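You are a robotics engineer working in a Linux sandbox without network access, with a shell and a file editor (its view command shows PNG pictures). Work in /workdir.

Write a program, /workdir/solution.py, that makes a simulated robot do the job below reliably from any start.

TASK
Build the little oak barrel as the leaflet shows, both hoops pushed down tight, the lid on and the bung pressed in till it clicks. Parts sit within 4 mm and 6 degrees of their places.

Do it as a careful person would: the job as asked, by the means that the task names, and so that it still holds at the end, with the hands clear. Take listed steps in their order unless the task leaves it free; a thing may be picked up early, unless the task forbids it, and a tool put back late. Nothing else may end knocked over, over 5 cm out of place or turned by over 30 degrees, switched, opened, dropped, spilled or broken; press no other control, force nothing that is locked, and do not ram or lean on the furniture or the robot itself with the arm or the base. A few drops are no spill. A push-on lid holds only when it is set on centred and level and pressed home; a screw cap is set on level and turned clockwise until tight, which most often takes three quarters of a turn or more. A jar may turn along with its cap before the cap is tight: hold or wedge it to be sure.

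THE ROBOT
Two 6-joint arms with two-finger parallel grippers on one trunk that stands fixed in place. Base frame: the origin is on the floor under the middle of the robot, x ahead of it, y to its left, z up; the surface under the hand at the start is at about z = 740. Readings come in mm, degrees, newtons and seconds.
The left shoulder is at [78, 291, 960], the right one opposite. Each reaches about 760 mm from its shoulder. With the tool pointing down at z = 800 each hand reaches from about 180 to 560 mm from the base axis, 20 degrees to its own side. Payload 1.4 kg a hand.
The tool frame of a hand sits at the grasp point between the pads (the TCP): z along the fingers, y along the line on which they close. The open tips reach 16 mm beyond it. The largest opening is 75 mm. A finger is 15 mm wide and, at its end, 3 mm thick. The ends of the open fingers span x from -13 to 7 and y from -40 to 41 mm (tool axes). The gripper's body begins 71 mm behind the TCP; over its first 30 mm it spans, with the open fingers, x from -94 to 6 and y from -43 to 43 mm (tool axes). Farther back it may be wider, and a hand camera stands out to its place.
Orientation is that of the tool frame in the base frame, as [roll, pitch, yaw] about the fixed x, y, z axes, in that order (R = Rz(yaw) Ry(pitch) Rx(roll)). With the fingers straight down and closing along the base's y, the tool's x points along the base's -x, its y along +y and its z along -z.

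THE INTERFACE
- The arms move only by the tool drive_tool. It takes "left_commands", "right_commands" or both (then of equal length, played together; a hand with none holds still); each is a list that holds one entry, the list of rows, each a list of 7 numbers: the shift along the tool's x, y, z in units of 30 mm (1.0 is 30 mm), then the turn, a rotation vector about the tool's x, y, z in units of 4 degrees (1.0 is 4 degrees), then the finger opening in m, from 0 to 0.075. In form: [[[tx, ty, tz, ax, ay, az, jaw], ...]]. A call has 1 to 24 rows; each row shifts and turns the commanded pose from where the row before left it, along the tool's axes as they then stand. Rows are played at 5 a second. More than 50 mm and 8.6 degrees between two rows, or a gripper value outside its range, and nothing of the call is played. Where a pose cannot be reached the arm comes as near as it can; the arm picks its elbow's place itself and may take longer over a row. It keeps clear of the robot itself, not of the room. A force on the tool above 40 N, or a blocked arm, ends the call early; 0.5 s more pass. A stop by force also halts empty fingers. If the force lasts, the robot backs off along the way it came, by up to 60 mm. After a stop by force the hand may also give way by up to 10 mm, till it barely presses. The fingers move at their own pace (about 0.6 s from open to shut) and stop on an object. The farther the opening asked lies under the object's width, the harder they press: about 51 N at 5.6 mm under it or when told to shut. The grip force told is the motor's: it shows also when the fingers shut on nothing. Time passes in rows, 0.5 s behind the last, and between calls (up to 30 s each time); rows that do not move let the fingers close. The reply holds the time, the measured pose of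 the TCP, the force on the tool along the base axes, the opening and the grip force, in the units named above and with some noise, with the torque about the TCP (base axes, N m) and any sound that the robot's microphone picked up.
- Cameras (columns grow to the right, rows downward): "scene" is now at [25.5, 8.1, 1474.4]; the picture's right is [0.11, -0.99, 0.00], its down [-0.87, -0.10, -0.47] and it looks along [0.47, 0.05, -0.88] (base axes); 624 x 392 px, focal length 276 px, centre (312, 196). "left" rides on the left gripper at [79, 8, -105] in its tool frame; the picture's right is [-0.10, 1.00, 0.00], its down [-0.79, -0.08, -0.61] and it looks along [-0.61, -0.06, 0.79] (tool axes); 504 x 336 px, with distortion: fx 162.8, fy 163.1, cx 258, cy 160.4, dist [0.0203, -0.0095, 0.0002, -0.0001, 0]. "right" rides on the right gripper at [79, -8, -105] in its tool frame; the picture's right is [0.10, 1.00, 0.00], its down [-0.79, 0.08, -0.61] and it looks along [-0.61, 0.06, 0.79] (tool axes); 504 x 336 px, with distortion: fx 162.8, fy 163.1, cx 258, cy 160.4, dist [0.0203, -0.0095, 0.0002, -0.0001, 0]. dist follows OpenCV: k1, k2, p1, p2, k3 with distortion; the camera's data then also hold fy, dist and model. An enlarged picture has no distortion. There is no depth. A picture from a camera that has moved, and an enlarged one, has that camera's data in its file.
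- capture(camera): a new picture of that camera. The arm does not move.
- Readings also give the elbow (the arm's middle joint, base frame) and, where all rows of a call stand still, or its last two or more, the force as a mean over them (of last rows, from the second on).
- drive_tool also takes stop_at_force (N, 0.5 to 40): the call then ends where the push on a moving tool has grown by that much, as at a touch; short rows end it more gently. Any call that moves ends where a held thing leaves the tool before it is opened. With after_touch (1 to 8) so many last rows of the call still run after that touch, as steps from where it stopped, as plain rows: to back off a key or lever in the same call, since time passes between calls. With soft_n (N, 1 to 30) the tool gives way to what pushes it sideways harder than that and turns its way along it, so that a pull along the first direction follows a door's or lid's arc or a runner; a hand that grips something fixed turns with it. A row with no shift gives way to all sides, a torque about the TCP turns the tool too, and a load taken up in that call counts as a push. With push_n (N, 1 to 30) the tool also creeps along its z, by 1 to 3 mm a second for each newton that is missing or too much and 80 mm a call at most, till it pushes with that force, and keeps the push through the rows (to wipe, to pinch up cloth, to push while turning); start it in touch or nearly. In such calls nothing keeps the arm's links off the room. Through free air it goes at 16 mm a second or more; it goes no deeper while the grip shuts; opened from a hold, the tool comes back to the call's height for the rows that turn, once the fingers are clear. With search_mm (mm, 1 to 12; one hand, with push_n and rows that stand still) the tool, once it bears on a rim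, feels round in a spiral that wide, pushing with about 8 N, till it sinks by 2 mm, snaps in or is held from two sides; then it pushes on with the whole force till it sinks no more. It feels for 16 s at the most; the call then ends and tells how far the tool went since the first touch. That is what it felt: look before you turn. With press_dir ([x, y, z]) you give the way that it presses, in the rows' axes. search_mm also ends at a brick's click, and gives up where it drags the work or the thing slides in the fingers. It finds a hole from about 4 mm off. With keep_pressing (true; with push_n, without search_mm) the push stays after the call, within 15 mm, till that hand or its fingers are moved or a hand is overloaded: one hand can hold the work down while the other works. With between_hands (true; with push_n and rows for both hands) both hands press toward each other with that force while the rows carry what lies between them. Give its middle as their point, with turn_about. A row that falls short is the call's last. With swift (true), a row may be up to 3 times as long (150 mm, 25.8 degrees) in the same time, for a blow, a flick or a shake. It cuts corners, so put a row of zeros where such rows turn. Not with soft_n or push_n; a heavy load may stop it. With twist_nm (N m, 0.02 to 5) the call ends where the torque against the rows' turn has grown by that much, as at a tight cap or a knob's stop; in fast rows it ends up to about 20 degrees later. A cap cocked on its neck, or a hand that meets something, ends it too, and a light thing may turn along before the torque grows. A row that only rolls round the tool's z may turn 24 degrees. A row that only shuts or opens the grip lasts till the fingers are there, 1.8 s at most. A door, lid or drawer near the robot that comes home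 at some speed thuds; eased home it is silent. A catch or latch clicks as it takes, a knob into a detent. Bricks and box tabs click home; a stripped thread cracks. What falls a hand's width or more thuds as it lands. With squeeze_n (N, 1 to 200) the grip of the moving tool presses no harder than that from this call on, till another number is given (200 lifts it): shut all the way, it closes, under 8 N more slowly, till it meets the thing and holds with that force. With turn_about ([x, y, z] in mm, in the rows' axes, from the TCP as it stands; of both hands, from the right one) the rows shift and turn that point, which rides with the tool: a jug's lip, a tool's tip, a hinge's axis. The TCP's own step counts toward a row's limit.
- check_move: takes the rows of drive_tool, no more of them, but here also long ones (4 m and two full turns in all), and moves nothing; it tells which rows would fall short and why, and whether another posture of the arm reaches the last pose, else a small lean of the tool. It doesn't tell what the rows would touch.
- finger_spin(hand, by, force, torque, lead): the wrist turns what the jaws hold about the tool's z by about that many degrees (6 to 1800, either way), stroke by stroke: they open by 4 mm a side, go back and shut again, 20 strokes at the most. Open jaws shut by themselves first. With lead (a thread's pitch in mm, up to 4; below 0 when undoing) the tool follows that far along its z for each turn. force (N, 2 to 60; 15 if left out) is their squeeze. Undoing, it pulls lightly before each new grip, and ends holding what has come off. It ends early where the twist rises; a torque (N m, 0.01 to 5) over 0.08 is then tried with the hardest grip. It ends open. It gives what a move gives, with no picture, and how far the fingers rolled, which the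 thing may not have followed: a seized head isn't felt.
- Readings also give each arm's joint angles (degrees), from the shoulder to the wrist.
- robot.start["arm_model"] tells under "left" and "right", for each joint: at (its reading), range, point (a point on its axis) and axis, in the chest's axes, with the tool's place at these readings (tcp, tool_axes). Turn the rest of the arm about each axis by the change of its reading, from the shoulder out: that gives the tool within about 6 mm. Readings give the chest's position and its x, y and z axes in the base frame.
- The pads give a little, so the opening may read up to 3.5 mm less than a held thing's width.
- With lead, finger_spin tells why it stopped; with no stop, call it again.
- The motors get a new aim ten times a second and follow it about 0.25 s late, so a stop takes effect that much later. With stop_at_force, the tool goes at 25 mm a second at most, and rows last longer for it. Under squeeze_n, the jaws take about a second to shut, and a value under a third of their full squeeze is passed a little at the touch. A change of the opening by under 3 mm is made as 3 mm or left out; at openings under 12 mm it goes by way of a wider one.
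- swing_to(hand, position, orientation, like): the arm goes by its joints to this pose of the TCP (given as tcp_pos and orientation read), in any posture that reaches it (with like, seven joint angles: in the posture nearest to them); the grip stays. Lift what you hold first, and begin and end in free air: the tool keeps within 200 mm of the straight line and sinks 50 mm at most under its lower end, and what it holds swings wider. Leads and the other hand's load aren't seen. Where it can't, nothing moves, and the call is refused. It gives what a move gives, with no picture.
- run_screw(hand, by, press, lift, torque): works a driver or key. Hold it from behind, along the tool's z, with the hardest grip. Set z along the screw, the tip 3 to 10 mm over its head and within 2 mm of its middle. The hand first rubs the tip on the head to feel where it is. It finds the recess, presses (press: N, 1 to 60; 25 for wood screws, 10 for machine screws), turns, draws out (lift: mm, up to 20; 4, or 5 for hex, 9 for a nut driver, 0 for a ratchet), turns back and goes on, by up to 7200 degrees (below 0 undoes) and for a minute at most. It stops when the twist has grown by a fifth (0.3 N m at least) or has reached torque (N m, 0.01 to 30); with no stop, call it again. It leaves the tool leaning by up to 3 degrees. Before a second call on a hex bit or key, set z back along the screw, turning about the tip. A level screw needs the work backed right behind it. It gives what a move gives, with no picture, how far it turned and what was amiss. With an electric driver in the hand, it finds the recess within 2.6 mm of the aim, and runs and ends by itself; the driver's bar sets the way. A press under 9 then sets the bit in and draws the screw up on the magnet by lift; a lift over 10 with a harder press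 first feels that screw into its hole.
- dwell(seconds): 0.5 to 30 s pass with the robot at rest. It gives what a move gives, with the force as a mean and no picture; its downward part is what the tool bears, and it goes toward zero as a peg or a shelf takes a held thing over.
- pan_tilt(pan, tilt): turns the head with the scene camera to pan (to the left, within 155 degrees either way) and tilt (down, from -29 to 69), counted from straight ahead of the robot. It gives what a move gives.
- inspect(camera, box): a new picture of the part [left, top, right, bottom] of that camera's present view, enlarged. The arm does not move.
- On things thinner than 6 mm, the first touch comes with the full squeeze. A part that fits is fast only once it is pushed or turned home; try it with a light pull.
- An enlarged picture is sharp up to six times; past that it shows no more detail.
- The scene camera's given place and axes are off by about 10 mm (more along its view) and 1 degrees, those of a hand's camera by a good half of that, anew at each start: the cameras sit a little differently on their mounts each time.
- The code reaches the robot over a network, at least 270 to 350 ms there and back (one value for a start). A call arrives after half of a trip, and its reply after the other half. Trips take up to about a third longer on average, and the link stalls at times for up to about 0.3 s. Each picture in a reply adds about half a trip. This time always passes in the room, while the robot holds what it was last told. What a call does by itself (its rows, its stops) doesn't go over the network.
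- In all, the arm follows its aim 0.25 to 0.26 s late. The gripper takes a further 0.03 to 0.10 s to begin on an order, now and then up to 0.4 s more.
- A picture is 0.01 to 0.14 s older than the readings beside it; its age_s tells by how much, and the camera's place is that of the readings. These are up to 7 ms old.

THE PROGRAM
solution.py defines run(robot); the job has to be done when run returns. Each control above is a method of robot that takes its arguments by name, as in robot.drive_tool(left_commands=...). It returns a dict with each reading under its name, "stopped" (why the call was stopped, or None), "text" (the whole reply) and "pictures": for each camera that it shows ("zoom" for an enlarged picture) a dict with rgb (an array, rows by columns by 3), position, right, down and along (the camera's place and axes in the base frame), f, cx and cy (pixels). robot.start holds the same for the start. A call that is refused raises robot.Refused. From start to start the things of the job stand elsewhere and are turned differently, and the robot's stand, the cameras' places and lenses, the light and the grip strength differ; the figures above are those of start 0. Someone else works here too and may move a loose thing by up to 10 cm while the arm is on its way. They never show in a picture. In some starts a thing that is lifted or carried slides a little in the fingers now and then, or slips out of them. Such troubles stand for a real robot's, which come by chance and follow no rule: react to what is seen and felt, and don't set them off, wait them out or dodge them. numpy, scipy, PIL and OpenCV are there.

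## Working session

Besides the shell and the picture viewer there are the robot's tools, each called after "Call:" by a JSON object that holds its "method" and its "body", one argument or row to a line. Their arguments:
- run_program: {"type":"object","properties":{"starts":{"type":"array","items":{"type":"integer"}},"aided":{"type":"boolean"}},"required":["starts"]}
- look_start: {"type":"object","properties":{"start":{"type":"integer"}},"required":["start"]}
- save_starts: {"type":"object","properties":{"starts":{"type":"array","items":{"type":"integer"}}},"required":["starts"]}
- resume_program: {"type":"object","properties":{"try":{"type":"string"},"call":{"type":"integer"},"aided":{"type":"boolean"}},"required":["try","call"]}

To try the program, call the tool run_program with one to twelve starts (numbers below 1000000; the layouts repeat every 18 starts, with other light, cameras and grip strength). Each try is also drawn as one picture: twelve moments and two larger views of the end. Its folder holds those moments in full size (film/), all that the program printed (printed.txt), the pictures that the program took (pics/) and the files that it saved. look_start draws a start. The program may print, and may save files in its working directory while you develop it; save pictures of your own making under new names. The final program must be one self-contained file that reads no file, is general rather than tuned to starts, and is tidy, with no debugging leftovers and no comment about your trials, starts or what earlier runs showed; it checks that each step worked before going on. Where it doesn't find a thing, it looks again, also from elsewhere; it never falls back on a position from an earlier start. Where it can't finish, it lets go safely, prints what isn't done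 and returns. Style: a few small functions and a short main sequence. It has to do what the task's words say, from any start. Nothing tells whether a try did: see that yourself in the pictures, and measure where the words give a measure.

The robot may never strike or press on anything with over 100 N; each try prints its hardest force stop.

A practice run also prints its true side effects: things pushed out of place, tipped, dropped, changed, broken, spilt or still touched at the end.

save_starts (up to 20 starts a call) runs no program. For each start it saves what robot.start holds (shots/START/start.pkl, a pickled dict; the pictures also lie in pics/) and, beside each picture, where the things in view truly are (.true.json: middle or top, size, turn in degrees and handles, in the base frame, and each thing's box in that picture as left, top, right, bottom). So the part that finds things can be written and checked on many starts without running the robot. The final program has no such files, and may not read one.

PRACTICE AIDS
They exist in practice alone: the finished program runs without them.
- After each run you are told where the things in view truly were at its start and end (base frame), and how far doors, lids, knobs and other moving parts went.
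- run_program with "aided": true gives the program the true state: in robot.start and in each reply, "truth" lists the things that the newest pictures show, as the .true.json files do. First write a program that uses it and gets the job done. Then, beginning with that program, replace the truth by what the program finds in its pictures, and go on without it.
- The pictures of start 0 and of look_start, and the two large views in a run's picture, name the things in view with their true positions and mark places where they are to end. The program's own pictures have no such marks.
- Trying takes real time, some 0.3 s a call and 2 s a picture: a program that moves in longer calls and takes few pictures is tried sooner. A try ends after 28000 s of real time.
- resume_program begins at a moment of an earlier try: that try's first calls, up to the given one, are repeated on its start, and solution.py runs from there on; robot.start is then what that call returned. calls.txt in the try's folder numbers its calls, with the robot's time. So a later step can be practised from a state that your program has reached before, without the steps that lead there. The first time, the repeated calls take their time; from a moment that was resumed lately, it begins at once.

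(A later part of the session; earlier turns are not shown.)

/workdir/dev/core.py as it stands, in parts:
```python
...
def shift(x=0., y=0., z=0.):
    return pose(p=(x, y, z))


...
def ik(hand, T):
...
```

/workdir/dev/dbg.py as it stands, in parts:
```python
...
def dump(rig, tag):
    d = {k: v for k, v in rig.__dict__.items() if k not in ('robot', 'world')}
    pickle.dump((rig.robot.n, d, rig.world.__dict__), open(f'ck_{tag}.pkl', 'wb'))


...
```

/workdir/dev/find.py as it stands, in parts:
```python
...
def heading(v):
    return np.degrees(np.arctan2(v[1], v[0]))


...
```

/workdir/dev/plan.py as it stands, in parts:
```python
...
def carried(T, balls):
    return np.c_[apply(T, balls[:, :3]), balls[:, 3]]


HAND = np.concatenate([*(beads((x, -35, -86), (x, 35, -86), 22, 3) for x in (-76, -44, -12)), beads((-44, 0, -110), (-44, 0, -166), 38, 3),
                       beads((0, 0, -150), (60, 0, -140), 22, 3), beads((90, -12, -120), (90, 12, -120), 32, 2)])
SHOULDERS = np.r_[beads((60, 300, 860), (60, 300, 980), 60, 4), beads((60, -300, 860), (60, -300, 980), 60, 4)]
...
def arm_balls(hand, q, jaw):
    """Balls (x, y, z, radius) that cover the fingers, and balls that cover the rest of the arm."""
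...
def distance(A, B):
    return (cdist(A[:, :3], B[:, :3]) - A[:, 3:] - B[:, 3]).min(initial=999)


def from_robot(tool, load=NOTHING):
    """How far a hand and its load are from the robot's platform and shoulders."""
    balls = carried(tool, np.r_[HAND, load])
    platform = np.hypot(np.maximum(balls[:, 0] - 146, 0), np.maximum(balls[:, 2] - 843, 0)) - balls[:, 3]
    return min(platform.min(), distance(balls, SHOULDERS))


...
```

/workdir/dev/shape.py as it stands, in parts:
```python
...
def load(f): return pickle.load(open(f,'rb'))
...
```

```bash
cd /workdir/dev; cat find.py vis.py; cat probe.py; cat res.py; cat lib.py
```

```text
GRID, CORNER = 2., np.array([130., -700.])
STAVES = [f'stave {i}' for i in range(8)]
PARTS = ['foot', 'lid', 'large hoop', 'small hoop', *STAVES, 'bung']
HEEL, FLOOR, TOP = (-6, 0, -80), 4, 164
PLACES = {'large hoop': ('foot', 116.7), 'small hoop': ('foot', 141.8), 'lid': ('foot', 157.9), 'bung': ('lid', 4.6)}


def kind_of(name):
    return name.rstrip(' 0123456789')


def heading(v):
    return np.degrees(np.arctan2(v[1], v[0]))


def seat(azimuth, out=0., up=0., lean=1.5):
    """A stave's pose in the foot's frame."""
    return turn('z', azimuth) @ shift(47 + out, 0, FLOOR + up) @ turn('y', lean) @ inv(shift(*HEEL))


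def slot(world, name):
    return 45 * (round(heading(world.local[name][:3, 3]) / 45) % 8)


def free_slots(world):
    taken = [slot(world, n) for n in world.on('foot') if n in STAVES]
    return [a for a in range(0, 360, 45) if a not in taken]


def lies(kind):
    """The ways in which a part can lie on the table, the usual one first."""
    upside_down = shift(z=POINTS[kind][:, 2].max()) @ turn('x', 180)
    return {'foot': [turn('z', a) for a in (0, 15, 30)],
            'stave': [shift(z=11.2) @ turn('y', -90), shift(z=11) @ turn('y', 90),
                      *(shift(z=20.3) @ turn('x', a) @ turn('y', -90) for a in (112.5, -112.5))],
            'bung': [np.eye(4), upside_down, *(turn('z', a) @ shift(-16, 0, 14) @ turn('y', 87) for a in range(0, 360, 45))],
            }.get(kind, [np.eye(4), upside_down])


def table_spread(kind, across):
    return [across, across, .5, *([1, .3] if kind == 'stave' else [.2, .2]), across / 3]


def on_mat(mat, points):
    return sample(mat, ((points[:, :2] - CORNER) / GRID)[:, ::-1], cv2.BORDER_CONSTANT).min() > 0


def work_area(seen):
    """The whole mat with a margin, and balls (x, y, z, radius) over the leaflet, which hides a piece of its far side and leans back."""
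    _, labels, stats, _ = cv2.connectedComponentsWithStats(np.pad(seen, 40).astype(np.uint8))
    largest = (labels == np.argmax(np.r_[0, stats[1:, 4]])).astype(np.uint8)
    mat = cv2.erode(cv2.dilate(largest, np.ones((75, 75))), np.ones((55, 55)))[40:-40, 40:-40].copy()
    edge = np.array([CORNER + GRID * np.array([np.flatnonzero(mat[:, j]).max(initial=0), j]) for j in range(170, 531, 20)])
    balls = [(x + 20 + h / 2, y, TABLE + h, 30) for x, y in edge if 450 < x < edge[:, 0].max() - 30 for h in range(10, 270, 50)]
    return mat, np.reshape(balls, (-1, 4))


def top_view(world, views, camera):
    """Masks of wood, iron and mat as seen from above. What is hidden by known things counts as mat."""
    x, y = np.meshgrid(CORNER[0] + GRID * np.arange(330), CORNER[1] + GRID * np.arange(700), indexing='ij')
    C = inv(world.pose(camera))
    c = apply(C, np.stack([x, y, 0 * x + TABLE + 14], -1))
    tone, light, known = layers = np.zeros((3, *x.shape), np.float32)
    for view in views:
        uv = view.project(c)
        inside = ((uv > 0) & (uv < np.array(view.size[::-1]) - 1)).all(-1) & (c[..., 2] > 1)
        mat_light = np.median(view.light[view.tone < -.1]) if (view.tone < -.1).any() else 100
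        label = cv2.dilate(render(view, [(m, C @ T) for _, m, T, _ in world.things([])]), np.ones((5, 5)))
        for layer, image in zip(layers, (view.tone, view.light / mat_light, label)):
            layer[inside] = sample(image, uv)[inside]
    wood, iron = (tone > .17) & (light > .3) & (known == 0), (light > 0) & (light < .55) & (tone < .17) & (known == 0)
    mat = (tone < -.08) & ~iron & (known == 0)
    if world.mat is None:
        world.mat, world.leaflet = work_area(mat)
    return [(m * world.mat).astype(np.float32) for m in (wood, iron, mat | (known > 0))]


def spots(kind, wood, iron, mat, area):
    """Likely (x, y, yaw) of parts of one kind, the best first."""
    u, v = np.mgrid[-50:51, -50:51] * GRID
    r = np.hypot(u, v)

    def mean(mask, where):
        return cv2.filter2D(mask, -1, (where / where.sum()).astype(np.float32), borderType=cv2.BORDER_CONSTANT)

    yaws = [0]
    if kind == 'stave':
        yaws, scores = range(-90, 90, 6), []
        for a in np.radians(yaws):
            along, across = np.abs(u * np.cos(a) + v * np.sin(a)), np.abs(v * np.cos(a) - u * np.sin(a))
            body = np.maximum(along - 80, across - .383 * stave_radius(np.minimum(along, 80)))
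            scores.append(mean(np.maximum(wood, .8 * iron), body < -1) * mean(1 - wood, (body > 1) & (body < 8)))
    elif kind == 'foot':
        scores = [mean(wood, r < 38) * mean(1 - wood - mat, (r > 48) & (r < 57))]
    elif kind == 'lid':
        scores = [mean(wood, (r > 16) & (r < 50)) * mean(1 - wood, (r > 56) & (r < 64))]
    elif kind == 'bung':
        scores = [mean(wood, r < 13) * mean(1 - wood, (r > 24) & (r < 32))]
    else:
        scores = [np.minimum(1.3 * mean(iron, (r > 55) & (r < 64)), 1) * mean(mat, r < 44) * (.5 + .5 * mean(mat, (r > 72) & (r < 80)))]
    score, best = np.max(scores, 0) * area, np.argmax(scores, 0)
    out = []
    while score.max() > .35 and len(out) < 3:
        i, j = np.unravel_index(score.argmax(), score.shape)
        out.append((*(CORNER + GRID * np.array([i, j])), yaws[best[i, j]]))
        cv2.circle(score, (int(j), int(i)), 18, 0, -1)
    return out


def nearest_view(world, views, camera, point):
    c = apply(inv(world.pose(camera)), point)
    return min(views, key=lambda v: np.abs(v.project(c) / v.size[::-1] - .5).max())


def guesses(world, views, camera, name):
    """Groups of (pose, spread, parent) at which a missing part may be: on the table, or fallen into its place."""
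    kind = kind_of(name)
    for x, y, yaw in spots(kind, *top_view(world, views, camera), world.mat):
        yield [(shift(x, y, TABLE) @ turn('z', yaw) @ lie, table_spread(kind, 25), None) for lie in lies(kind)]
    base, z = PLACES.get(name, ('foot', 0))
    if name in world.lifted and base in world.parent:
        if kind == 'stave':
            yield [(world.pose(base) @ seat(a), [1] * 6, base) for a in free_slots(world)]
        elif kind != 'foot':
            yield [(world.pose(base) @ shift(z=z + up), [2, 2, 4, 5, 5, 0], base) for up in (0, 8)]


def plausible(world, view, camera, name):
    """How well a part's place on the table bears out its outline: it lies on the mat, much of it shows, and a stave's char is where it is seen."""
    T, kind = inv(world.pose(camera)) @ world.pose(name), kind_of(name)
    label = render(view, [(mesh, T) for mesh in SHAPES[kind]])
    if not (label.any() and on_mat(world.mat, world.pose(name)[None, :3, 3])):
        return 0
    shown = len(world.measure(view, camera, [name])[0]) / max(len(edges(view, [(mesh, T) for mesh in SHAPES[kind]], len(SHAPES[kind]))), 1)
    bright = view.red > .35 * np.percentile(view.red[label > 0], 95)
    return min(.4 + shown, 1) * (((label == 1) == bright)[label > 0].mean() ** .5 if kind == 'stave' else 1)


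def find(world, views, camera, name):
    """Looks for a part, and enters it if it is there."""
    kind, best = kind_of(name), (.55, None)
    doubt = 0 if kind in ('stave', 'foot') else .03 if name in world.lifted or camera != 'scene' else .25
    for group in list(guesses(world, views, camera, name)):
        for unusual, (T, spread, parent) in enumerate(group):
            view = nearest_view(world, views, camera, T[:3, 3])
            world.put(name, T, spread, parent)
            local, P, share = world.fit(view, camera, [name], 10)
            world.local[name] = local[name]
            score = (share[name] or 0) * (1 if parent else plausible(world, view, camera, name))
            best = max(best, (score - doubt * bool(unusual), (local, P, view, parent)), key=lambda b: b[0])
        if kind == 'stave' and best[1]:
            break
    world.parent.pop(name, None)
    world.score = best[0]  # dev
    if best[1]:
        world.local, world.P, view, world.parent[name] = best[1]
        if kind == 'lid':
            world.turn_over(name, turn('z', batten_yaw(world, view, camera)))
    return bool(best[1])


def follow_barrel(world, view):
    """Finds the barrel again in the head camera's picture, in case it has been pushed. Returns the share of its outline found."""
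    names, T, C = ['foot', *world.on('foot')], world.pose('foot'), inv(world.pose('scene'))
    things = world.things(names)
    label = render(view, [(mesh, C @ P) for _, mesh, P, _ in things])
    own, wood = (np.array([0] + [test(name, mesh) for name, mesh, _, _ in things], np.float32)[label]
                 for test in (lambda n, m: n in names, lambda n, m: n in names and m.material == WOOD))
    rim = cv2.dilate(own, np.ones((9, 9))) - own
    rows, columns = cv2.boundingRect(rim.astype(np.uint8))[1::2], cv2.boundingRect(rim.astype(np.uint8))[::2]
    pattern = (wood / wood.sum() - rim / rim.sum())[rows[0]:sum(rows), columns[0]:sum(columns)]
    seen = cv2.matchTemplate((view.tone > .17).astype(np.float32), pattern, cv2.TM_CCORR)
    moves = np.c_[np.mgrid[-110:111:3, -110:111:3].reshape(2, -1).T, np.zeros(74 ** 2)]
    middle = apply(T, (0, 0, 70))
    uv = view.project(apply(C, middle + moves)) - view.project(apply(C, middle)) + (columns[0], rows[0])
    best = (-1, None)
    for move in (np.zeros(3), moves[np.argmax(sample(seen, uv, cv2.BORDER_CONSTANT))]):
        for yaw in (0, -12, 12):
            world.put('foot', shift(*move) @ T @ turn('z', yaw), table_spread('foot', 10))
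            local, P, share = world.fit(view, 'scene', names, 8)
            best = max(best, (np.mean([s for s in share.values() if s is not None] or [0]) - abs(yaw) / 300, (local, P)), key=lambda b: b[0])
    world.local, world.P = best[1]
    return best[0]


def batten_yaw(world, view, camera):
    """How far the lid's battens are turned from where they were thought to be."""
    T, light = inv(world.pose(camera)) @ world.pose('lid'), np.log(view.light + 10)
    x, y = np.meshgrid(np.add.outer([-37.5, -26.9, 26.9, 37.5], [-1.2, 1.2]), np.linspace(-28, 28, 20), indexing='ij')
    lines = np.stack([x, y, 0 * x + 29.6], -1)

    def contrast(yaw):
        seen = sample(light, view.project(apply(T @ turn('z', yaw), lines)))
        return np.abs((seen[::2] - seen[1::2]).mean(1)).sum()
    return max(np.arange(-90, 90, 1.), key=contrast)

WOOD, IRON, DARK, HIDDEN = 1, 2, 3, 4


class Mesh:
    """A surface lofted through rings of points, of one material."""

    def __init__(self, rings, material):
        V = np.asarray(rings, float)
        B, D = np.roll(V, -1, 1), np.roll(V, -1, 0)
        self.V, self.material = V, material
        self.quads = np.stack([V, B, np.roll(B, -1, 0), D], 2)
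        self.middle = self.quads.mean(2)
        self.normal = np.cross(self.quads[:, :, 2] - V, D - B)
        self.normal *= np.sign((self.normal * (self.middle - V.mean((0, 1)))).sum())

    def outline(self, eye):
        """Ends of the edges that lie between a face turned to the eye and one turned away."""
        front = (self.normal * (eye - self.middle)).sum(2) > 0
        a, b = front != np.roll(front, 1, 0), front != np.roll(front, 1, 1)
        return front, np.r_[self.quads[a][:, [0, 1]], self.quads[b][:, [0, 3]]]


def lathe(profile, material, n=48, sides=None):
    a = np.arange(n) * 2 * np.pi / n
    k = 1 if sides is None else 1 / np.cos((a + np.pi / sides) % (2 * np.pi / sides) - np.pi / sides)
    return Mesh([np.c_[r * k * np.cos(a), r * k * np.sin(a), np.full(n, z)] for r, z in profile], material)


def block(low, high, material):
    (x0, y0, z0), (x1, y1, z1) = low, high
    ring = np.array([(x0, y0), (x1, y0), (x1, y1), (x0, y1)], float)
    mid = np.tile(ring.mean(0), (4, 1))
    return Mesh([np.c_[r, np.full(4, z)] for r, z in ((mid, z0), (ring, z0), (ring, z1), (mid, z1))], material)


def colour_cast(rgb):
    """How much redder than in white light the green mat looks in a picture."""
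    r, g, b = np.moveaxis(np.log(cv2.GaussianBlur(rgb.astype(np.float32), (0, 0), 1.5) + 10), 2, 0)
    mat = (2 * g - r - b > .25) & (np.abs(r - g + .17) < .3) & (g > 3.8)
    return float(np.median((r - g)[mat])) + .2 if mat.any() else 0.


class View:
    """A picture, with its redness (wood above 0, the mat below, iron near 0)."""

    def __init__(self, pic, cast):
        self.f, self.centre = pic['f'], np.array([pic['cx'], pic['cy']]) - .5
        self.rgb = pic['rgb']  # dev
        rgb = cv2.GaussianBlur(pic['rgb'].astype(np.float32), (0, 0), .7)
        self.size = rgb.shape[:2]
        r, g, b = np.moveaxis(np.log(rgb + 10), 2, 0)
        tone = r - g + (g - b) / 2 * np.clip((rgb[..., 0] - 190) / 40, 0, 1)
        self.tone = (tone - cast).astype(np.float32)
        self.red = (rgb[..., 0] * np.exp(-cast) - rgb[..., 1]).astype(np.float32)
        self.light = rgb.mean(2)

    def project(self, P):
        return self.f * P[..., :2] / np.maximum(P[..., 2:], 1) + self.centre


def sample(image, uv, border=cv2.BORDER_REPLICATE, kind=cv2.INTER_LINEAR):
    uv = uv.astype(np.float32).reshape(len(uv), -1, 2)
    return cv2.remap(image, uv[..., 0], uv[..., 1], kind, borderMode=border)


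def render(view, things):
    """Label picture of [(mesh, pose in the camera's frame)]: 0 or a mesh's number from 1 on."""
    polygons, depth, label = [], [], []
    for k, (mesh, T) in enumerate(things):
        front, _ = mesh.outline(inv(T)[:3, 3])
        Q = apply(T, mesh.quads[front])
        Q = Q[Q[..., 2].min(1) > 20]
        polygons += list(np.round(view.project(Q) * 16).astype(np.int32))
        depth += list(np.linalg.norm(Q.mean(1), axis=1))
        label += [k + 1] * len(Q)
    image = np.zeros(view.size, np.uint8)
    for i in np.argsort(depth)[::-1]:
        cv2.fillConvexPoly(image, polygons[i], label[i], shift=4)
    return image


def edges(view, things, count):
    """Points on the visible outline of the first meshes: their mesh, place on it, outward normal and sign of the step in redness."""
    image = render(view, things)
    material = np.array([0] + [m.material for m, _ in things])
    found = []
    for k, (mesh, T) in enumerate(things[:count]):
        E = mesh.outline(inv(T)[:3, 3])[1]
        length = np.linalg.norm(E[:, 1] - E[:, 0], axis=1)
        n = np.round(length / 2.5).astype(int) + (length > 0.5) * (length < 1.25)
        i = np.repeat(np.arange(len(E)), n)
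        if not len(i):
            continue
        t = np.concatenate([(np.arange(m) + .5) / m for m in n if m])[:, None]
        P = E[i, 0] * (1 - t) + E[i, 1] * t
        uv, ends = view.project(apply(T, P)), view.project(apply(T, E[i]))
        normal = unit((ends[:, 1] - ends[:, 0])[:, ::-1] * [1, -1] + 1e-9)
        a, b = sample(image, uv[:, None] + normal[:, None] * [[-2.5], [2.5]], kind=cv2.INTER_NEAREST).T
        normal[b == k + 1] *= -1
        beyond = material[np.where(a == k + 1, b, a)]
        ok = ((a == k + 1) != (b == k + 1)) & np.isin(beyond, {WOOD: [0, IRON, DARK], IRON: [0, WOOD]}.get(mesh.material, []))
        ok &= (uv > 4).all(1) & (uv < np.array(view.size[::-1]) - 5).all(1)
        found.append(np.c_[np.full(len(P), k), P, uv, normal, np.full(len(P), mesh.material), beyond][ok])
    return np.concatenate(found) if found else np.zeros((0, 10))


def match(view, E, reach):
    """How far along its normal each outline point lies from the picture's edge (nan where there is none)."""
    t = np.arange(-int(reach) - 3, int(reach) + 4)
    uv = E[:, None, 4:6] + E[:, None, 6:8] * t[:, None]
    across = E[:, None, 6:8][..., ::-1] * [1, -1]
    tone, red = (sum(sample(m, uv + across * s) for s in (-1.5, 0, 1.5)) / 3 for m in (view.tone, view.red))
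    wood, to_wood = (E[:, 8:9] == WOOD), (E[:, 9:10] == WOOD)
    inside, outside = tone[:, :-6], tone[:, 6:]
    within, without = red[:, :-6], red[:, 6:]
    dull = (within > .55 * without) & ((inside < .2) | (within < -.5 * without)) & (outside < -.08)
    plain = np.where(E[:, 9:10] > 0, without < .5 * within, outside < .17)
    fits = np.where(wood, (inside > .17) & plain, np.where(to_wood, (within < .4 * without) & (outside > .17), dull))
    step = (red[:, :-2] - red[:, 2:]) * np.where(to_wood, -1, 1)
    score = np.maximum(step[:, 2:-2], 0) ** .5 * fits * (step[:, 2:-2] >= np.maximum(step[:, 1:-3], step[:, 3:-1])) * (step[:, 2:-2] > 1.5)
    best = np.argmax(score * np.exp(-.7 * (t[3:-3] / reach) ** 2), 1)
    i = np.arange(len(E))
    a, b, c = (step[i, best + d] for d in (1, 2, 3))
    return np.where(score[i, best] > 0, t[best + 3] + (a - c) / (2 * np.minimum(a - 2 * b + c, -1e-6)), np.nan)


def telling(view, E):
    """Which outline points could be seen at all: iron shows only against wood or the mat."""
    tone = sample(view.tone, E[:, None, 4:6] + E[:, None, 6:8] * 4)[:, 0]
    return (E[:, 8] != IRON) | (E[:, 9] == WOOD) | (tone < -.08)

def run(robot):
    rig = begin(robot)
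    rig.swing(left=down(310, 340, 960), right=down(150, -560, 990, -70, 10))
    rng = np.random.default_rng(0)
    out = []
    A = rig.read['left']
    while len(out) < 700:
        T = down(rng.uniform(170, 310), rng.uniform(-60, 560), 750, rng.uniform(-180, 180), rng.choice([0, 0, -8, -15, 15, 30, 40, -30]))
        path = [shift(z=z) @ T for z in np.arange(168, -1, -8)]
        if min(margin('left', P) for P in path[::7]) < 3:
            continue
        path = [A, shift(330 - path[0][0, 3], 0, 20) @ path[0], *path]
        rows = [[*map(float, to_vec(inv(a) @ b) / [30, 30, 30, 4, 4, 4]), .066] for a, b in zip(path, path[1:])]
        try:
            r = robot.check_move(left_commands=[rows])
        except robot.Refused as e:
            out.append((T, 'REFUSED ' + str(e)))
            continue
        out.append((T, r['text']))
    pickle.dump(out, open('probe.pkl', 'wb'))
    for T, t in out[:5]:
        print(T[:3, 3], t[:400])
#!/usr/bin/env python3
"""res.py 'run:ck[:stop[:chaos[:seed]]]' ..."""
import sys, os, pickle, subprocess
rows = []
for a in sys.argv[1:]:
    run, ck, stop, chaos, seed = (a.split(';') + [''] * 5)[:5]
    p = f'/workdir/runs/{run}/ck_{ck}.pkl'
    assert os.path.exists(p), p
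    r = pickle.load(open(p, 'rb'))[1]['reply']
    rows.append(f"    ({[*r['left_tcp_pos'], *r['right_tcp_pos'], r['time_s']]}, '{p}', lambda rig, full: {stop or False}, lambda rig, name: {chaos or 0}, {seed or 0}),")
open('/workdir/dev/resume_main.py', 'w').write('\n\nRESUMES = [\n' + '\n'.join(rows) + '''
]


def run(robot):
    s = robot.start
    _, path, stop, chaos, seed = min(RESUMES, key=lambda r: np.abs(np.array(r[0]) - [*s['left_tcp_pos'], *s['right_tcp_pos'], s['time_s']]).sum())
    print(path)
    rig = begin(robot, path)
    CUR['keep'] = 'all'
    CUR['rng'], CUR['drops'], CUR['chaos'] = np.random.default_rng(seed), 0, chaos
    global undone
    full = undone
    undone = lambda rig: [] if stop(rig, full) else full(rig)
    if 'ck_t' in path:
        recover(rig)
    build(rig)
    print(full(rig))
''')
subprocess.run('./mk.sh resume_main.py && python3 undefined.py ../solution.py && echo built', shell=True, cwd='/workdir/dev')
import pickle, json, glob, time
for f in 'core vis parts world find plan'.split():
    exec(open(f'/workdir/dev/{f}.py').read())
def load_survey(p):
    wd, vs = pickle.load(open(p,'rb'))
    w = World(); w.__dict__.update(wd)
    views=[]
    for d in vs:
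        views.append(View(dict(rgb=d['rgb'], f=d['f'], cx=d['centre'][0]+.5, cy=d['centre'][1]+.5)))
    return w, views
def truth(n):
    out={}
    for f in glob.glob(f'/workdir/shots/{n}/pics/*.true.json'):
        for t in json.load(open(f))['things']:
            out[(t['name'],)+tuple(t['centre'])]=t
    return list(out.values())
def overlay(w, view, camera, names, scale=1):
    E,owner,_=w.measure(view,camera,names)
    im=cv2.resize(view.rgb,None,fx=scale,fy=scale,interpolation=cv2.INTER_CUBIC)
    if len(E):
        d=match(view,E,3)
        for (u,v),k in zip(E[:,4:6],d):
            cv2.circle(im,(int((u+.5)*scale),int((v+.5)*scale)),0 if scale==1 else 1,(0,255,255) if abs(k)<1.2 else (255,0,0),-1)
    return im
def save(p, im): cv2.imwrite(p, np.ascontiguousarray(im[...,::-1]))
np.set_printoptions(precision=2, suppress=True, linewidth=170)
def load_see(p):
    wd,pic,cam,sought=pickle.load(open(p,'rb'))
    w=World(); w.__dict__.update(wd)
    return w,View(pic,pic['cast'] if 'cast' in pic else colour_cast(pic['rgb']) if cam=='scene' else 0),cam,sought
def load_ck(p):
    n,d,wd=pickle.load(open(p,'rb')); w=World(); w.__dict__.update(wd); return w
```

```bash
cd /workdir/dev; cat > p1.py <<'E'
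from lib import *
import re, collections
out=pickle.load(open('/workdir/runs/039_start16/probe.pkl','rb'))
c=collections.Counter()
for T,t in out:
    m=re.search(r'\(row (\d+): ([^)]*)',t)
    c[(re.sub(r'[-\d.]+','#',m.group(2))[:150] if m else t[:60])]+=1
for k,v in c.most_common(20): print(v,k)
for T,t in out[:12]: print(T[:3,3].round(), t[:420])
E
python3 p1.py
```

```text
378 every row is in reach
175 the arm would meet the robot's body; short by # mm and # degrees; no clear posture reaches the last pose from here; it does with the tool turned by [#
80 the arm would meet the robot's body; short by # mm and # degrees; no clear posture reaches the last pose from here
63 joint # at its end (# is at the shoulder
4 the arm would meet the robot's body; short by # mm and # degrees; another posture of the arm reaches the last pose
[259. 107. 750.] left hand would fall short: row 1, 2, 16, 17, 18, 19, 20, 21, 22, 23 (row 1: joint 6 at its end (1 is at the shoulder); short by 6.0 mm and 6.0 degrees; no clear posture reaches the last pose from here; it does with the tool turned by [8.0, 13.0, 0.0] degrees about the base axes)
[284. 506. 750.] every row is in reach
[187. 356. 750.] left hand would fall short: row 8, 9, 10, 11, 12, 13, 14, 15, 16, 17, 18, 19, 20, 21, 22, 23 (row 8: the arm would meet the robot's body; short by 8.0 mm and 0.0 degrees; no clear posture reaches the last pose from here; it does with the tool turned by [-4.0, 30.0, -3.0] degrees about the base axes)
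[266. 343. 750.] every row is in reach
[189. 387. 750.] every row is in reach
[220. 294. 750.] every row is in reach
[253. 150. 750.] every row is in reach
[178. 148. 750.] left hand would fall short: row 8, 9, 10, 11, 12, 13, 14, 15, 16, 17, 18, 19, 20, 21, 22, 23 (row 8: the arm would meet the robot's body; short by 8.0 mm and 0.0 degrees; no clear posture reaches the last pose from here)
[227.  63. 750.] left hand would fall short: row 14, 15, 16, 17, 18, 19, 20, 21, 22, 23 (row 14: the arm would meet the robot's body; short by 9.0 mm and 0.0 degrees; no clear posture reaches the last pose from here)
[251. 125. 750.] every row is in reach
[302. 166. 750.] every row is in reach
[258. 515. 750.] every row is in reach
```

```bash
cd /workdir/dev; cat > p2.py <<'E'
from lib import *
import re, collections
out=pickle.load(open('/workdir/runs/039_start16/probe.pkl','rb'))
data=[]  # (T, blocked)
bound=[]
for T,t in out:
    m=re.search(r'short: row ([\d, ]+)\(',t)
    rows=[int(x) for x in m.group(1).replace(',',' ').split()] if m else []
    z=lambda r: 168-8*(r-2)
    if 23 in rows:
        k=23
        while k-1 in rows and k-1>=2: k-=1
        if k>3:
            bound.append((shift(z=z(k-1))@T, shift(z=z(k))@T, 'body' in t))
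            data+= [(shift(z=z(k-1))@T,0),(shift(z=z(k))@T,1)]
    else:
        data.append((T,0))
pickle.dump(data,open('/tmp/bodydata.pkl','wb'))
print(len(bound), len(data))
for A,B,body in bound[:70]:
    q=ik('left',B)
    f,a=arm_balls('left',q,66)
    pl=lambda b: (np.hypot(np.maximum(b[:,0]-146,0),np.maximum(b[:,2]-843,0))-b[:,3])
    print(B[:3,3].round(), 'yaw %4d'%heading(-B[:3,0]), 'zaxis',B[:3,2].round(1), body, 'from_robot %.0f'%from_robot(B), 'fingers %.0f'%pl(f).min(), 'arm %.0f'%pl(a).min(), pl(a).argmin(), q.round())
E
python3 p2.py
```

```text
259 936
[259. 107. 806.] yaw -165 zaxis [-0. -0. -1.] False from_robot 36 fingers 41 arm 36 0 [  52.   12.  135.   33.   90. -113.]
[187. 356. 870.] yaw   52 zaxis [-0.1 -0.1 -1. ] True from_robot -15 fingers 15 arm 67 27 [-33.  -7. 139.  55.  87.  20.]
[178. 148. 870.] yaw -125 zaxis [ 0.3  0.4 -0.9] True from_robot 41 fingers 14 arm 41 0 [ 79.  14. 128.  60. 111. -42.]
[227.  63. 822.] yaw -147 zaxis [-0. -0. -1.] True from_robot 43 fingers 20 arm 43 0 [ 64.  15. 126.  39.  90. -84.]
[186. 392. 886.] yaw  153 zaxis [ 0.4 -0.2 -0.9] True from_robot 21 fingers 36 arm 57 0 [-83. -16. 152.  55.  62.  68.]
[252. 284. 814.] yaw  111 zaxis [ 0.1 -0.1 -1. ] True from_robot 40 fingers 33 arm 40 2 [-15.  -6. 154.  31.  82.  96.]
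[247. 308. 854.] yaw  125 zaxis [ 0.3 -0.4 -0.9] True from_robot 26 fingers 27 arm 26 2 [-42.  -9. 155.  38.  60.  82.]
[251.  60. 830.] yaw    9 zaxis [ 0.6  0.1 -0.8] True from_robot -11 fingers 63 arm -11 15 [ 65.  10. 133.  23. 128.  70.]
[188. -14. 862.] yaw -154 zaxis [ 0.5  0.2 -0.9] True from_robot 33 fingers 15 arm 33 0 [ 87.  33. 101.  59. 118. -64.]
[234. 255. 806.] yaw  104 zaxis [-0.  0. -1.] True from_robot 39 fingers 24 arm 39 2 [  1.  -8. 156.  32.  90. 105.]
[254. 346. 854.] yaw  148 zaxis [ 0.4 -0.3 -0.9] True from_robot 25 fingers 27 arm 25 2 [-50. -17. 161.  31.  60. 100.]
[241. 407. 814.] yaw  148 zaxis [-0.  0. -1.] True from_robot 36 fingers 25 arm 36 2 [-42.  -3. 149.  34.  90. 107.]
[180. 235. 870.] yaw  -25 zaxis [-0.2  0.1 -1. ] True from_robot -6 fingers 17 arm 67 27 [ 27.   2. 134.  59.  90.   2.]
[188. 390. 870.] yaw  -79 zaxis [-0.1  0.5 -0.9] True from_robot 26 fingers 13 arm 47 0 [ 11. -11. 153.  50. 118. -65.]
[195. 358. 870.] yaw  -49 zaxis [-0.1  0.1 -1. ] True from_robot 41 fingers 21 arm 67 27 [ -2. -13. 144.  54.  96. -52.]
[172. 382. 870.] yaw   78 zaxis [ 0.1  0.3 -1. ] True from_robot -9 fingers 10 arm 67 27 [-36. -32. 152.  49. 100.  41.]
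[180. -49. 870.] yaw   28 zaxis [-0.2 -0.1 -1. ] True from_robot 95 fingers 16 arm 67 27 [ 58.  26. 102.  53.  75.  86.]
[285. 183. 806.] yaw  -11 zaxis [ 0.5 -0.1 -0.9] True from_robot -10 fingers 96 arm -10 15 [ 31.  -3. 155.  -0.  99.  16.]
[273. 262. 774.] yaw  -13 zaxis [ 0.3 -0.1 -1. ] True from_robot -7 fingers 96 arm -7 15 [ 10.   6. 152.   7.  89.  -3.]
[202. 371. 870.] yaw   70 zaxis [-0.  -0.1 -1. ] True from_robot 17 fingers 22 arm 67 27 [-39.  -4. 137.  54.  86.  31.]
[288. 242. 766.] yaw   -8 zaxis [ 0.3 -0.  -1. ] True from_robot -4 fingers 114 arm -4 15 [ 14.  12. 148.   5.  91.   6.]
[265. 169. 830.] yaw   27 zaxis [ 0.6  0.3 -0.8] True from_robot -11 fingers 68 arm -11 15 [ 50.  -2. 146.  25. 129.  73.]
[198. 334. 870.] yaw  103 zaxis [-0.  0. -1.] True from_robot 27 fingers 19 arm 67 27 [-31. -24. 149.  55.  90.  73.]
[197.  13. 774.] yaw    2 zaxis [ 0.3  0.  -1. ] True from_robot -8 fingers 28 arm -8 15 [ 65.  25. 124.  25. 104.  66.]
[220. 335. 814.] yaw   63 zaxis [ 0.1  0.2 -1. ] True from_robot 24 fingers 30 arm 32 16 [-12. -15. 157.  28. 102.  50.]
[224. 327. 886.] yaw   33 zaxis [ 0.2  0.1 -1. ] True from_robot -27 fingers 63 arm 67 27 [ -9. -26. 145.  47.  96.  23.]
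[256. 177. 774.] yaw   23 zaxis [ 0.2  0.1 -1. ] True from_robot -8 fingers 73 arm -8 16 [ 32.  10. 146.  15. 102.  55.]
[172. 239. 870.] yaw -114 zaxis [ 0.2  0.5 -0.9] True from_robot 29 fingers 12 arm 41 0 [ 70.  -0. 145.  58. 110. -40.]
[190. -51. 838.] yaw  -23 zaxis [ 0.2 -0.1 -1. ] True from_robot 56 fingers 21 arm 56 15 [ 70.  26. 105.  39. 101.  45.]
[231. 258. 814.] yaw -109 zaxis [-0. -0. -1.] True from_robot 41 fingers 22 arm 41 0 [ 28.  -7. 152.  35.  90. -82.]
[202. 343. 862.] yaw  -84 zaxis [-0.   0.1 -1. ] True from_robot 29 fingers 18 arm 67 27 [  9. -21. 151.  52.  98. -76.]
[187. -13. 750.] yaw   12 zaxis [ 0.  0. -1.] True from_robot -5 fingers 26 arm -5 15 [ 61.  36. 115.  30.  90.  73.]
[196. 201. 862.] yaw  -43 zaxis [-0.4  0.3 -0.9] False from_robot 60 fingers 18 arm 67 27 [ 39.  24. 118.  69.  92.  -4.]
[204. 394. 750.] yaw    9 zaxis [ 0.  0. -1.] True from_robot -5 fingers 45 arm -5 15 [-28.  16. 149.  14.  90. -19.]
[214. 174. 750.] yaw   -2 zaxis [ 0. -0. -1.] True from_robot -5 fingers 60 arm -5 15 [ 33.  20. 144.  16.  90.  31.]
[221. 176. 814.] yaw  -92 zaxis [-0.  -0.5 -0.9] True from_robot 43 fingers 27 arm 43 15 [ 26.  -9. 155.  21.  63. -63.]
[237.  33. 758.] yaw -148 zaxis [-0.4 -0.3 -0.9] True from_robot 38 fingers 39 arm 38 0 [  49.   32.  119.   35.   60. -101.]
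[191.  80. 822.] yaw  -16 zaxis [ 0.2 -0.1 -1. ] True from_robot 40 fingers 22 arm 40 15 [ 59.   5. 137.  27. 100.  42.]
[235. 455. 830.] yaw    8 zaxis [ 0.6  0.1 -0.8] True from_robot -11 fingers 50 arm -11 15 [-54. -16. 160.   5.  63. -38.]
[282.  16. 846.] yaw -135 zaxis [ 0.4  0.4 -0.9] True from_robot 30 fingers 45 arm 30 0 [ 70.  40.  92.  61. 117. -62.]
[256. 108. 806.] yaw  -41 zaxis [ 0.4 -0.3 -0.9] True from_robot -10 fingers 56 arm -10 15 [ 45.   1. 151.  -2.  92.   3.]
[211. 309. 838.] yaw  -51 zaxis [ 0.3 -0.4 -0.9] True from_robot 22 fingers 26 arm 22 15 [-20. -29. 159.  39.  62. -69.]
[253.  68. 806.] yaw   39 zaxis [ 0.4  0.3 -0.9] True from_robot -10 fingers 54 arm -10 16 [ 59.  21. 122.  42. 120. 100.]
[172.   9. 870.] yaw -121 zaxis [ 0.1  0.2 -1. ] True from_robot 68 fingers 11 arm 67 27 [ 80.  30.  97.  65. 100. -41.]
[222.  71. 806.] yaw  -32 zaxis [ 0.4 -0.3 -0.9] True from_robot -10 fingers 26 arm -10 15 [ 59.   3. 148.   1. 103.  23.]
[197. 367. 870.] yaw   93 zaxis [-0.   0.3 -1. ] True from_robot 35 fingers 17 arm 67 27 [-26. -25. 148.  51. 104.  67.]
[181. 175. 870.] yaw  -62 zaxis [ 0. -0. -1.] True from_robot -7 fingers 10 arm 67 27 [ 49.  -7. 137.  50.  90. -13.]
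[261.  52. 774.] yaw  -10 zaxis [ 0.3 -0.  -1. ] True from_robot -8 fingers 86 arm -8 15 [ 51.  24. 126.  18. 100.  39.]
[176. 442. 870.] yaw  146 zaxis [ 0.2 -0.1 -1. ] True from_robot 67 fingers 16 arm 67 27 [-77.  -8. 142.  51.  76.  69.]
[223. 382. 806.] yaw   75 zaxis [ 0.1  0.3 -1. ] True from_robot 33 fingers 30 arm 34 16 [-27.  -8. 154.  24. 101.  48.]
[195. 235. 846.] yaw   29 zaxis [ 0.4  0.2 -0.9] True from_robot 22 fingers 23 arm 30 15 [ 42. -30. 158.  42. 118.  70.]
[217. 414. 814.] yaw   94 zaxis [ 0.  -0.3 -1. ] True from_robot 22 fingers 11 arm 22 2 [-53.  15. 135.  42.  80.  41.]
[194. 179. 870.] yaw  -75 zaxis [ 0.1 -0.3 -1. ] True from_robot 3 fingers 17 arm 67 27 [ 42. -20. 146.  42.  82. -33.]
[170. 239. 870.] yaw   38 zaxis [-0.1 -0.1 -1. ] True from_robot 17 fingers 10 arm 67 27 [  7. -17. 147.  56.  84.  45.]
[172.  41. 870.] yaw  -74 zaxis [ 0.1 -0.5 -0.9] True from_robot 53 fingers 11 arm 54 15 [ 65.  -9. 141.  18.  86.  -8.]
[211. 430. 830.] yaw  -81 zaxis [ 0. -0. -1.] True from_robot 56 fingers 22 arm 58 6 [ -29.   -9.  150.   40.   90. -110.]
[180. 364. 870.] yaw  107 zaxis [-0.1  0.2 -1. ] True from_robot 19 fingers 10 arm 67 27 [-28. -29. 150.  56. 105.  80.]
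[193. 176. 862.] yaw -175 zaxis [ 0.3  0.  -1. ] False from_robot 22 fingers 26 arm 60 0 [  70.  -25.  155.   45.  104. -106.]
[177. 105. 870.] yaw -156 zaxis [ 0.1  0.1 -1. ] True from_robot 80 fingers 19 arm 67 27 [ 76.  -2. 135.  49.  98. -80.]
[247.  54. 814.] yaw -153 zaxis [-0. -0. -1.] True from_robot 38 fingers 31 arm 38 0 [ 61.  19. 123.  38.  90. -92.]
[180. 462. 870.] yaw  -29 zaxis [-0.2  0.1 -1. ] True from_robot 93 fingers 16 arm 67 27 [-32.   1. 135.  52. 103. -60.]
[250. 262. 774.] yaw   40 zaxis [ 0.2  0.2 -1. ] True from_robot -8 fingers 59 arm -8 16 [ 12.   3. 155.  13. 102.  51.]
[213. 288. 838.] yaw  106 zaxis [-0.  0. -1.] True from_robot 28 fingers 19 arm 60 2 [-12. -21. 155.  46.  90.  94.]
[176.  57. 870.] yaw -147 zaxis [ 0.2  0.1 -1. ] True from_robot 68 fingers 16 arm 67 27 [ 81.  13. 120.  53. 104. -65.]
[203. 480. 798.] yaw  -53 zaxis [ 0. -0. -1.] True from_robot 32 fingers 19 arm 32 6 [-40.   6. 144.  29.  90. -94.]
[200. 466. 750.] yaw   36 zaxis [ 0.  0. -1.] True from_robot -5 fingers 24 arm -5 15 [-48.  23. 138.  19.  90. -11.]
[206. 479. 798.] yaw  -63 zaxis [ 0. -0. -1.] True from_robot 31 fingers 19 arm 31 6 [ -40.    5.  145.   29.   90. -104.]
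[171. 426. 870.] yaw  -41 zaxis [-0.4  0.3 -0.9] True from_robot 61 fingers 12 arm 67 27 [-13.   4. 140.  55. 114. -50.]
[172.  42. 870.] yaw   14 zaxis [-0.1 -0.  -1. ] True from_robot 96 fingers 16 arm 67 27 [ 54.  13. 118.  52.  83.  68.]
[195. 238. 862.] yaw -132 zaxis [ 0.2  0.2 -1. ] True from_robot 25 fingers 18 arm 60 0 [ 58. -19. 153.  51. 104. -74.]
```

```bash
cd /workdir/dev; cat > p3.py <<'E'
from lib import *
from scipy.optimize import least_squares
data=pickle.load(open('/tmp/bodydata.pkl','rb'))
Ts=np.array([d[0] for d in data]); y=np.array([d[1] for d in data])
def dist(p,n):
    B=p[2:2+4*n].reshape(n,4)
    P=np.einsum('nij,bj->nbi',Ts[:,:3,:3],B[:,:3])+Ts[:,None,:3,3]
    d=np.hypot(np.maximum(P[...,0]-p[0],0),np.maximum(P[...,2]-p[1],0))-B[:,3]
    return d
sh=np.array([distance(carried(T,HAND),SHOULDERS) for T in Ts])
use=sh>8
print(use.sum())
def res(p,n):
    d=dist(p,n).min(1)
    r=np.where(y==1,np.maximum(d+.5,0),np.maximum(.5-d,0))[use]
    return np.r_[r,(p-p0)*.01]
for init in ([(0,0,0,30),(0,0,-40,40),(-44,0,-86,60),(90,0,-120,25),(-44,0,-140,50)],
             [(0,0,0,30),(-20,0,-40,40),(-44,20,-86,55),(-44,-20,-86,55),(90,0,-120,25),(-44,0,-140,50)],
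             [(0,0,0,35),(-44,0,-86,60),(90,0,-120,25)]):
    n=len(init); p0=np.r_[146,843,np.ravel(init)].astype(float)
    r=least_squares(res,p0,args=(n,),loss='soft_l1',f_scale=2)
    d=dist(r.x,n).min(1)
    print(r.x[:2],r.x[2:].reshape(n,4),'cost',r.cost,'errors>3',((y==1)&(d>3)&use).sum(),((y==0)&(d<-3)&use).sum(), 'errors>8',((y==1)&(d>8)&use).sum(),((y==0)&(d<-8)&use).sum())
    for i in np.flatnonzero((y==1)&(d>8)&use): print('  ',Ts[i][:3,3].round(),Ts[i][:3,2].round(1),ik('left',Ts[i]).round(),d[i].round(),sh[i].round())
E
python3 p3.py
```

```text
880
[226.65 888.02] [[ -17.49   21.12   13.96   -0.1 ]
 [ -21.72  -14.5   -34.98   -0.1 ]
 [ -54.21  -18.56  -65.93   -0.18]
 [  90.64   25.55 -111.94   -0.31]
 [ -25.91  -19.7  -128.6    -3.62]] cost 74.27548772739323 errors>3 0 0 errors>8 0 0
[202.5  905.46] [[  -8.92  -23.79  -17.17   -0.03]
 [  -8.54   14.16    9.08   -0.13]
 [ -41.99   36.45  -41.79   -0.21]
 [ -59.77  -35.65  -67.15   -0.05]
 [  92.02    4.66 -106.64   -0.27]
 [ -38.23  -10.39 -141.55   -0.88]] cost 71.03976986727267 errors>3 0 0 errors>8 0 0
[237.43 888.39] [[ -12.48    5.52   14.24   -0.11]
 [ -46.91   -5.12  -54.55   -0.16]
 [ 102.15   16.27 -109.47   -0.34]] cost 74.85732290246091 errors>3 0 0 errors>8 0 0
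```

```bash
cd /workdir/dev; python3 - <<'E'
s=open('p3.py').read()
s=s.replace("d=np.hypot(np.maximum(P[...,0]-p[0],0),np.maximum(P[...,2]-p[1],0))-B[:,3]","a,b=P[...,0]-p[0],P[...,2]-p[1]\n    d=np.hypot(np.maximum(a,0),np.maximum(b,0))+np.minimum(np.maximum(a,b),0)-B[:,3]")
open('p3.py','w').write(s)
E
python3 p3.py
```

```text
880
[203.42 886.47] [[  -8.31   -1.13   -9.45   -4.9 ]
 [ -24.6    -4.75  -52.08    7.22]
 [ -45.13  -25.55  -70.57    6.06]
 [  89.87   21.32  -95.57  -40.9 ]
 [ -23.19  -20.73 -119.14   -8.44]] cost 2637.4348054554166 errors>3 44 61 errors>8 27 29
   [186. 392. 886.] [ 0.4 -0.2 -0.9] [-83. -16. 152.  55.  62.  68.] 8.0 21.0
   [252. 284. 814.] [ 0.1 -0.1 -1. ] [-15.  -6. 154.  31.  82.  96.] 34.0 56.0
   [247. 308. 854.] [ 0.3 -0.4 -0.9] [-42.  -9. 155.  38.  60.  82.] 13.0 41.0
   [234. 255. 806.] [-0.  0. -1.] [  1.  -8. 156.  32.  90. 105.] 22.0 42.0
   [288. 242. 766.] [ 0.3 -0.  -1. ] [ 14.  12. 148.   5.  91.   6.] 18.0 25.0
   [220. 335. 814.] [ 0.1  0.2 -1. ] [-12. -15. 157.  28. 102.  50.] 18.0 24.0
   [237.  33. 758.] [-0.4 -0.3 -0.9] [  49.   32.  119.   35.   60. -101.] 11.0 204.0
   [256. 108. 806.] [ 0.4 -0.3 -0.9] [ 45.   1. 151.  -2.  92.   3.] 14.0 44.0
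   [223. 382. 806.] [ 0.1  0.3 -1. ] [-27.  -8. 154.  24. 101.  48.] 19.0 33.0
   [217. 414. 814.] [ 0.  -0.3 -1. ] [-53.  15. 135.  42.  80.  41.] 8.0 69.0
   [247. 323. 806.] [-0.  0. -1.] [-21.  -4. 152.  32.  90.  91.] 32.0 66.0
   [233. 287. 822.] [ 0.  -0.3 -1. ] [-24.  -3. 152.  36.  76.  72.] 23.0 53.0
   [304.  69. 822.] [ 0.6 -0.3 -0.8] [ 49.   7. 144.  -8. 106.  20.] 30.0 106.0
   [226. 351. 822.] [-0.  0. -1.] [-32.  -9. 152.  37.  90.  84.] 10.0 56.0
   [211. 333. 822.] [-0.  -0.3 -1. ] [-35.   4. 145.  42.  80.  43.] 12.0 40.0
   [217. 341. 806.] [-0.1  0.5 -0.9] [  1.  -6. 154.  38. 119. 102.] 12.0 45.0
   [205. 313. 846.] [ 0.1  0.2 -1. ] [ -5. -25. 154.  44. 103.  61.] 9.0 28.0
   [209. 393. 806.] [ 0. -0. -1.] [-18.  -3. 151.  32.  90. -69.] 9.0 62.0
   [280. 197. 774.] [ 0.3 -0.  -1. ] [ 25.  11. 145.   9.  95.  19.] 8.0 39.0
   [305.   2. 822.] [ 0.6 -0.2 -0.8] [ 58.  18. 129.   0. 114.  32.] 25.0 172.0
   [184. 292. 902.] [ 0. -0. -1.] [ 21. -28. 143.  64.  90. -55.] 30.0 16.0
   [282. 339. 766.] [ 0.3 -0.1 -1. ] [-10.  10. 150.   6.  84. -22.] 16.0 25.0
   [283. 193. 766.] [ 0.3  0.  -1. ] [ 26.  14. 144.   8.  97.  27.] 8.0 53.0
   [219. 406. 822.] [-0.1  0.2 -1. ] [-34.  -7. 149.  35. 104.  74.] 10.0 73.0
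   [214. 130. 750.] [ 0. -0. -1.] [ 48.  25. 135.  20.  90.  -4.] 12.0 47.0
   [237. 401. 806.] [-0.  0. -1.] [-42.   3. 145.  32.  90.  71.] 21.0 90.0
   [198. 402. 886.] [ 0.5 -0.2 -0.9] [-80. -18. 153.  52.  61.  77.] 8.0 28.0
[199.61 881.14] [[  -8.45   -1.29   -7.85   -1.07]
 [ -20.72    4.81  -39.91    5.41]
 [ -21.31  -21.37  -42.87   -0.5 ]
 [ -63.98  -34.03  -64.92   -3.18]
 [  90.42   10.12  -95.37  -35.85]
 [ -19.02  -16.8  -122.82   -3.64]] cost 2441.53151482061 errors>3 40 45 errors>8 17 31
   [186. 392. 886.] [ 0.4 -0.2 -0.9] [-83. -16. 152.  55.  62.  68.] 8.0 21.0
   [252. 284. 814.] [ 0.1 -0.1 -1. ] [-15.  -6. 154.  31.  82.  96.] 33.0 56.0
   [247. 308. 854.] [ 0.3 -0.4 -0.9] [-42.  -9. 155.  38.  60.  82.] 16.0 41.0
   [234. 255. 806.] [-0.  0. -1.] [  1.  -8. 156.  32.  90. 105.] 20.0 42.0
   [288. 242. 766.] [ 0.3 -0.  -1. ] [ 14.  12. 148.   5.  91.   6.] 15.0 25.0
   [220. 335. 814.] [ 0.1  0.2 -1. ] [-12. -15. 157.  28. 102.  50.] 15.0 24.0
   [223. 382. 806.] [ 0.1  0.3 -1. ] [-27.  -8. 154.  24. 101.  48.] 16.0 33.0
   [247. 323. 806.] [-0.  0. -1.] [-21.  -4. 152.  32.  90.  91.] 30.0 66.0
   [227. 512. 758.] [ 0.1  0.2 -1. ] [-52.  19. 140.   6.  94.  15.] 10.0 62.0
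   [233. 287. 822.] [ 0.  -0.3 -1. ] [-24.  -3. 152.  36.  76.  72.] 20.0 53.0
   [304.  69. 822.] [ 0.6 -0.3 -0.8] [ 49.   7. 144.  -8. 106.  20.] 24.0 106.0
   [226. 351. 822.] [-0.  0. -1.] [-32.  -9. 152.  37.  90.  84.] 8.0 56.0
   [305.   2. 822.] [ 0.6 -0.2 -0.8] [ 58.  18. 129.   0. 114.  32.] 20.0 172.0
   [184. 292. 902.] [ 0. -0. -1.] [ 21. -28. 143.  64.  90. -55.] 30.0 16.0
   [282. 339. 766.] [ 0.3 -0.1 -1. ] [-10.  10. 150.   6.  84. -22.] 11.0 25.0
   [237. 401. 806.] [-0.  0. -1.] [-42.   3. 145.  32.  90.  71.] 19.0 90.0
   [198. 402. 886.] [ 0.5 -0.2 -0.9] [-80. -18. 153.  52.  61.  77.] 8.0 28.0
[200.92 882.87] [[ -8.96  -2.99  -9.58  -1.36]
 [-36.21 -13.84 -69.14  16.07]
 [ 90.45  21.42 -94.55 -38.34]] cost 2953.710501680931 errors>3 58 62 errors>8 34 29
   [186. 392. 886.] [ 0.4 -0.2 -0.9] [-83. -16. 152.  55.  62.  68.] 8.0 21.0
   [252. 284. 814.] [ 0.1 -0.1 -1. ] [-15.  -6. 154.  31.  82.  96.] 31.0 56.0
   [234. 255. 806.] [-0.  0. -1.] [  1.  -8. 156.  32.  90. 105.] 22.0 42.0
   [202. 371. 870.] [-0.  -0.1 -1. ] [-39.  -4. 137.  54.  86.  31.] 9.0 17.0
   [288. 242. 766.] [ 0.3 -0.  -1. ] [ 14.  12. 148.   5.  91.   6.] 18.0 25.0
   [220. 335. 814.] [ 0.1  0.2 -1. ] [-12. -15. 157.  28. 102.  50.] 23.0 24.0
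   [237.  33. 758.] [-0.4 -0.3 -0.9] [  49.   32.  119.   35.   60. -101.] 15.0 204.0
   [282.  16. 846.] [ 0.4  0.4 -0.9] [ 70.  40.  92.  61. 117. -62.] 9.0 170.0
   [256. 108. 806.] [ 0.4 -0.3 -0.9] [ 45.   1. 151.  -2.  92.   3.] 14.0 44.0
   [211. 309. 838.] [ 0.3 -0.4 -0.9] [-20. -29. 159.  39.  62. -69.] 11.0 24.0
   [223. 382. 806.] [ 0.1  0.3 -1. ] [-27.  -8. 154.  24. 101.  48.] 24.0 33.0
   [217. 414. 814.] [ 0.  -0.3 -1. ] [-53.  15. 135.  42.  80.  41.] 9.0 69.0
   [213. 288. 838.] [-0.  0. -1.] [-12. -21. 155.  46.  90.  94.] 13.0 28.0
   [268.   7. 774.] [-0. -0. -1.] [  62.   32.  113.   34.   90. -101.] 12.0 208.0
   [265. 117. 814.] [ 0.1  0.1 -1. ] [ 55.  17. 127.  38.  98. -73.] 9.0 161.0
   [247. 323. 806.] [-0.  0. -1.] [-21.  -4. 152.  32.  90.  91.] 29.0 66.0
   [204.  82. 830.] [ 0.2  0.2 -1. ] [ 57.   9. 130.  44. 105. 103.] 11.0 139.0
   [233. 287. 822.] [ 0.  -0.3 -1. ] [-24.  -3. 152.  36.  76.  72.] 24.0 53.0
   [237. -43. 766.] [-0.3 -0.4 -0.9] [ 56.  35. 112.  22.  62. -68.] 11.0 208.0
   [304.  69. 822.] [ 0.6 -0.3 -0.8] [ 49.   7. 144.  -8. 106.  20.] 30.0 106.0
   [261. 150. 814.] [ 0.1  0.1 -1. ] [ 51.  14. 132.  37.  98. -70.] 8.0 138.0
   [211. 333. 822.] [-0.  -0.3 -1. ] [-35.   4. 145.  42.  80.  43.] 17.0 40.0
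   [217. 341. 806.] [-0.1  0.5 -0.9] [  1.  -6. 154.  38. 119. 102.] 14.0 45.0
   [205. 313. 846.] [ 0.1  0.2 -1. ] [ -5. -25. 154.  44. 103.  61.] 10.0 28.0
   [237. 153. 766.] [-0.3 -0.4 -0.9] [ 29.  16. 143.  26.  60. -99.] 11.0 113.0
   [305.   2. 822.] [ 0.6 -0.2 -0.8] [ 58.  18. 129.   0. 114.  32.] 25.0 172.0
   [184. 292. 902.] [ 0. -0. -1.] [ 21. -28. 143.  64.  90. -55.] 30.0 16.0
   [282. 339. 766.] [ 0.3 -0.1 -1. ] [-10.  10. 150.   6.  84. -22.] 15.0 25.0
   [219. 406. 822.] [-0.1  0.2 -1. ] [-34.  -7. 149.  35. 104.  74.] 14.0 73.0
   [217. 305. 838.] [-0.  0. -1.] [-18. -20. 155.  45.  90.  96.] 12.0 31.0
   [214. 130. 750.] [ 0. -0. -1.] [ 48.  25. 135.  20.  90.  -4.] 9.0 47.0
   [237. 401. 806.] [-0.  0. -1.] [-42.   3. 145.  32.  90.  71.] 19.0 90.0
   [198. 402. 886.] [ 0.5 -0.2 -0.9] [-80. -18. 153.  52.  61.  77.] 8.0 28.0
   [218. 279. 838.] [-0.  0. -1.] [ -8. -22. 156.  46.  90. 108.] 12.0 18.0
```

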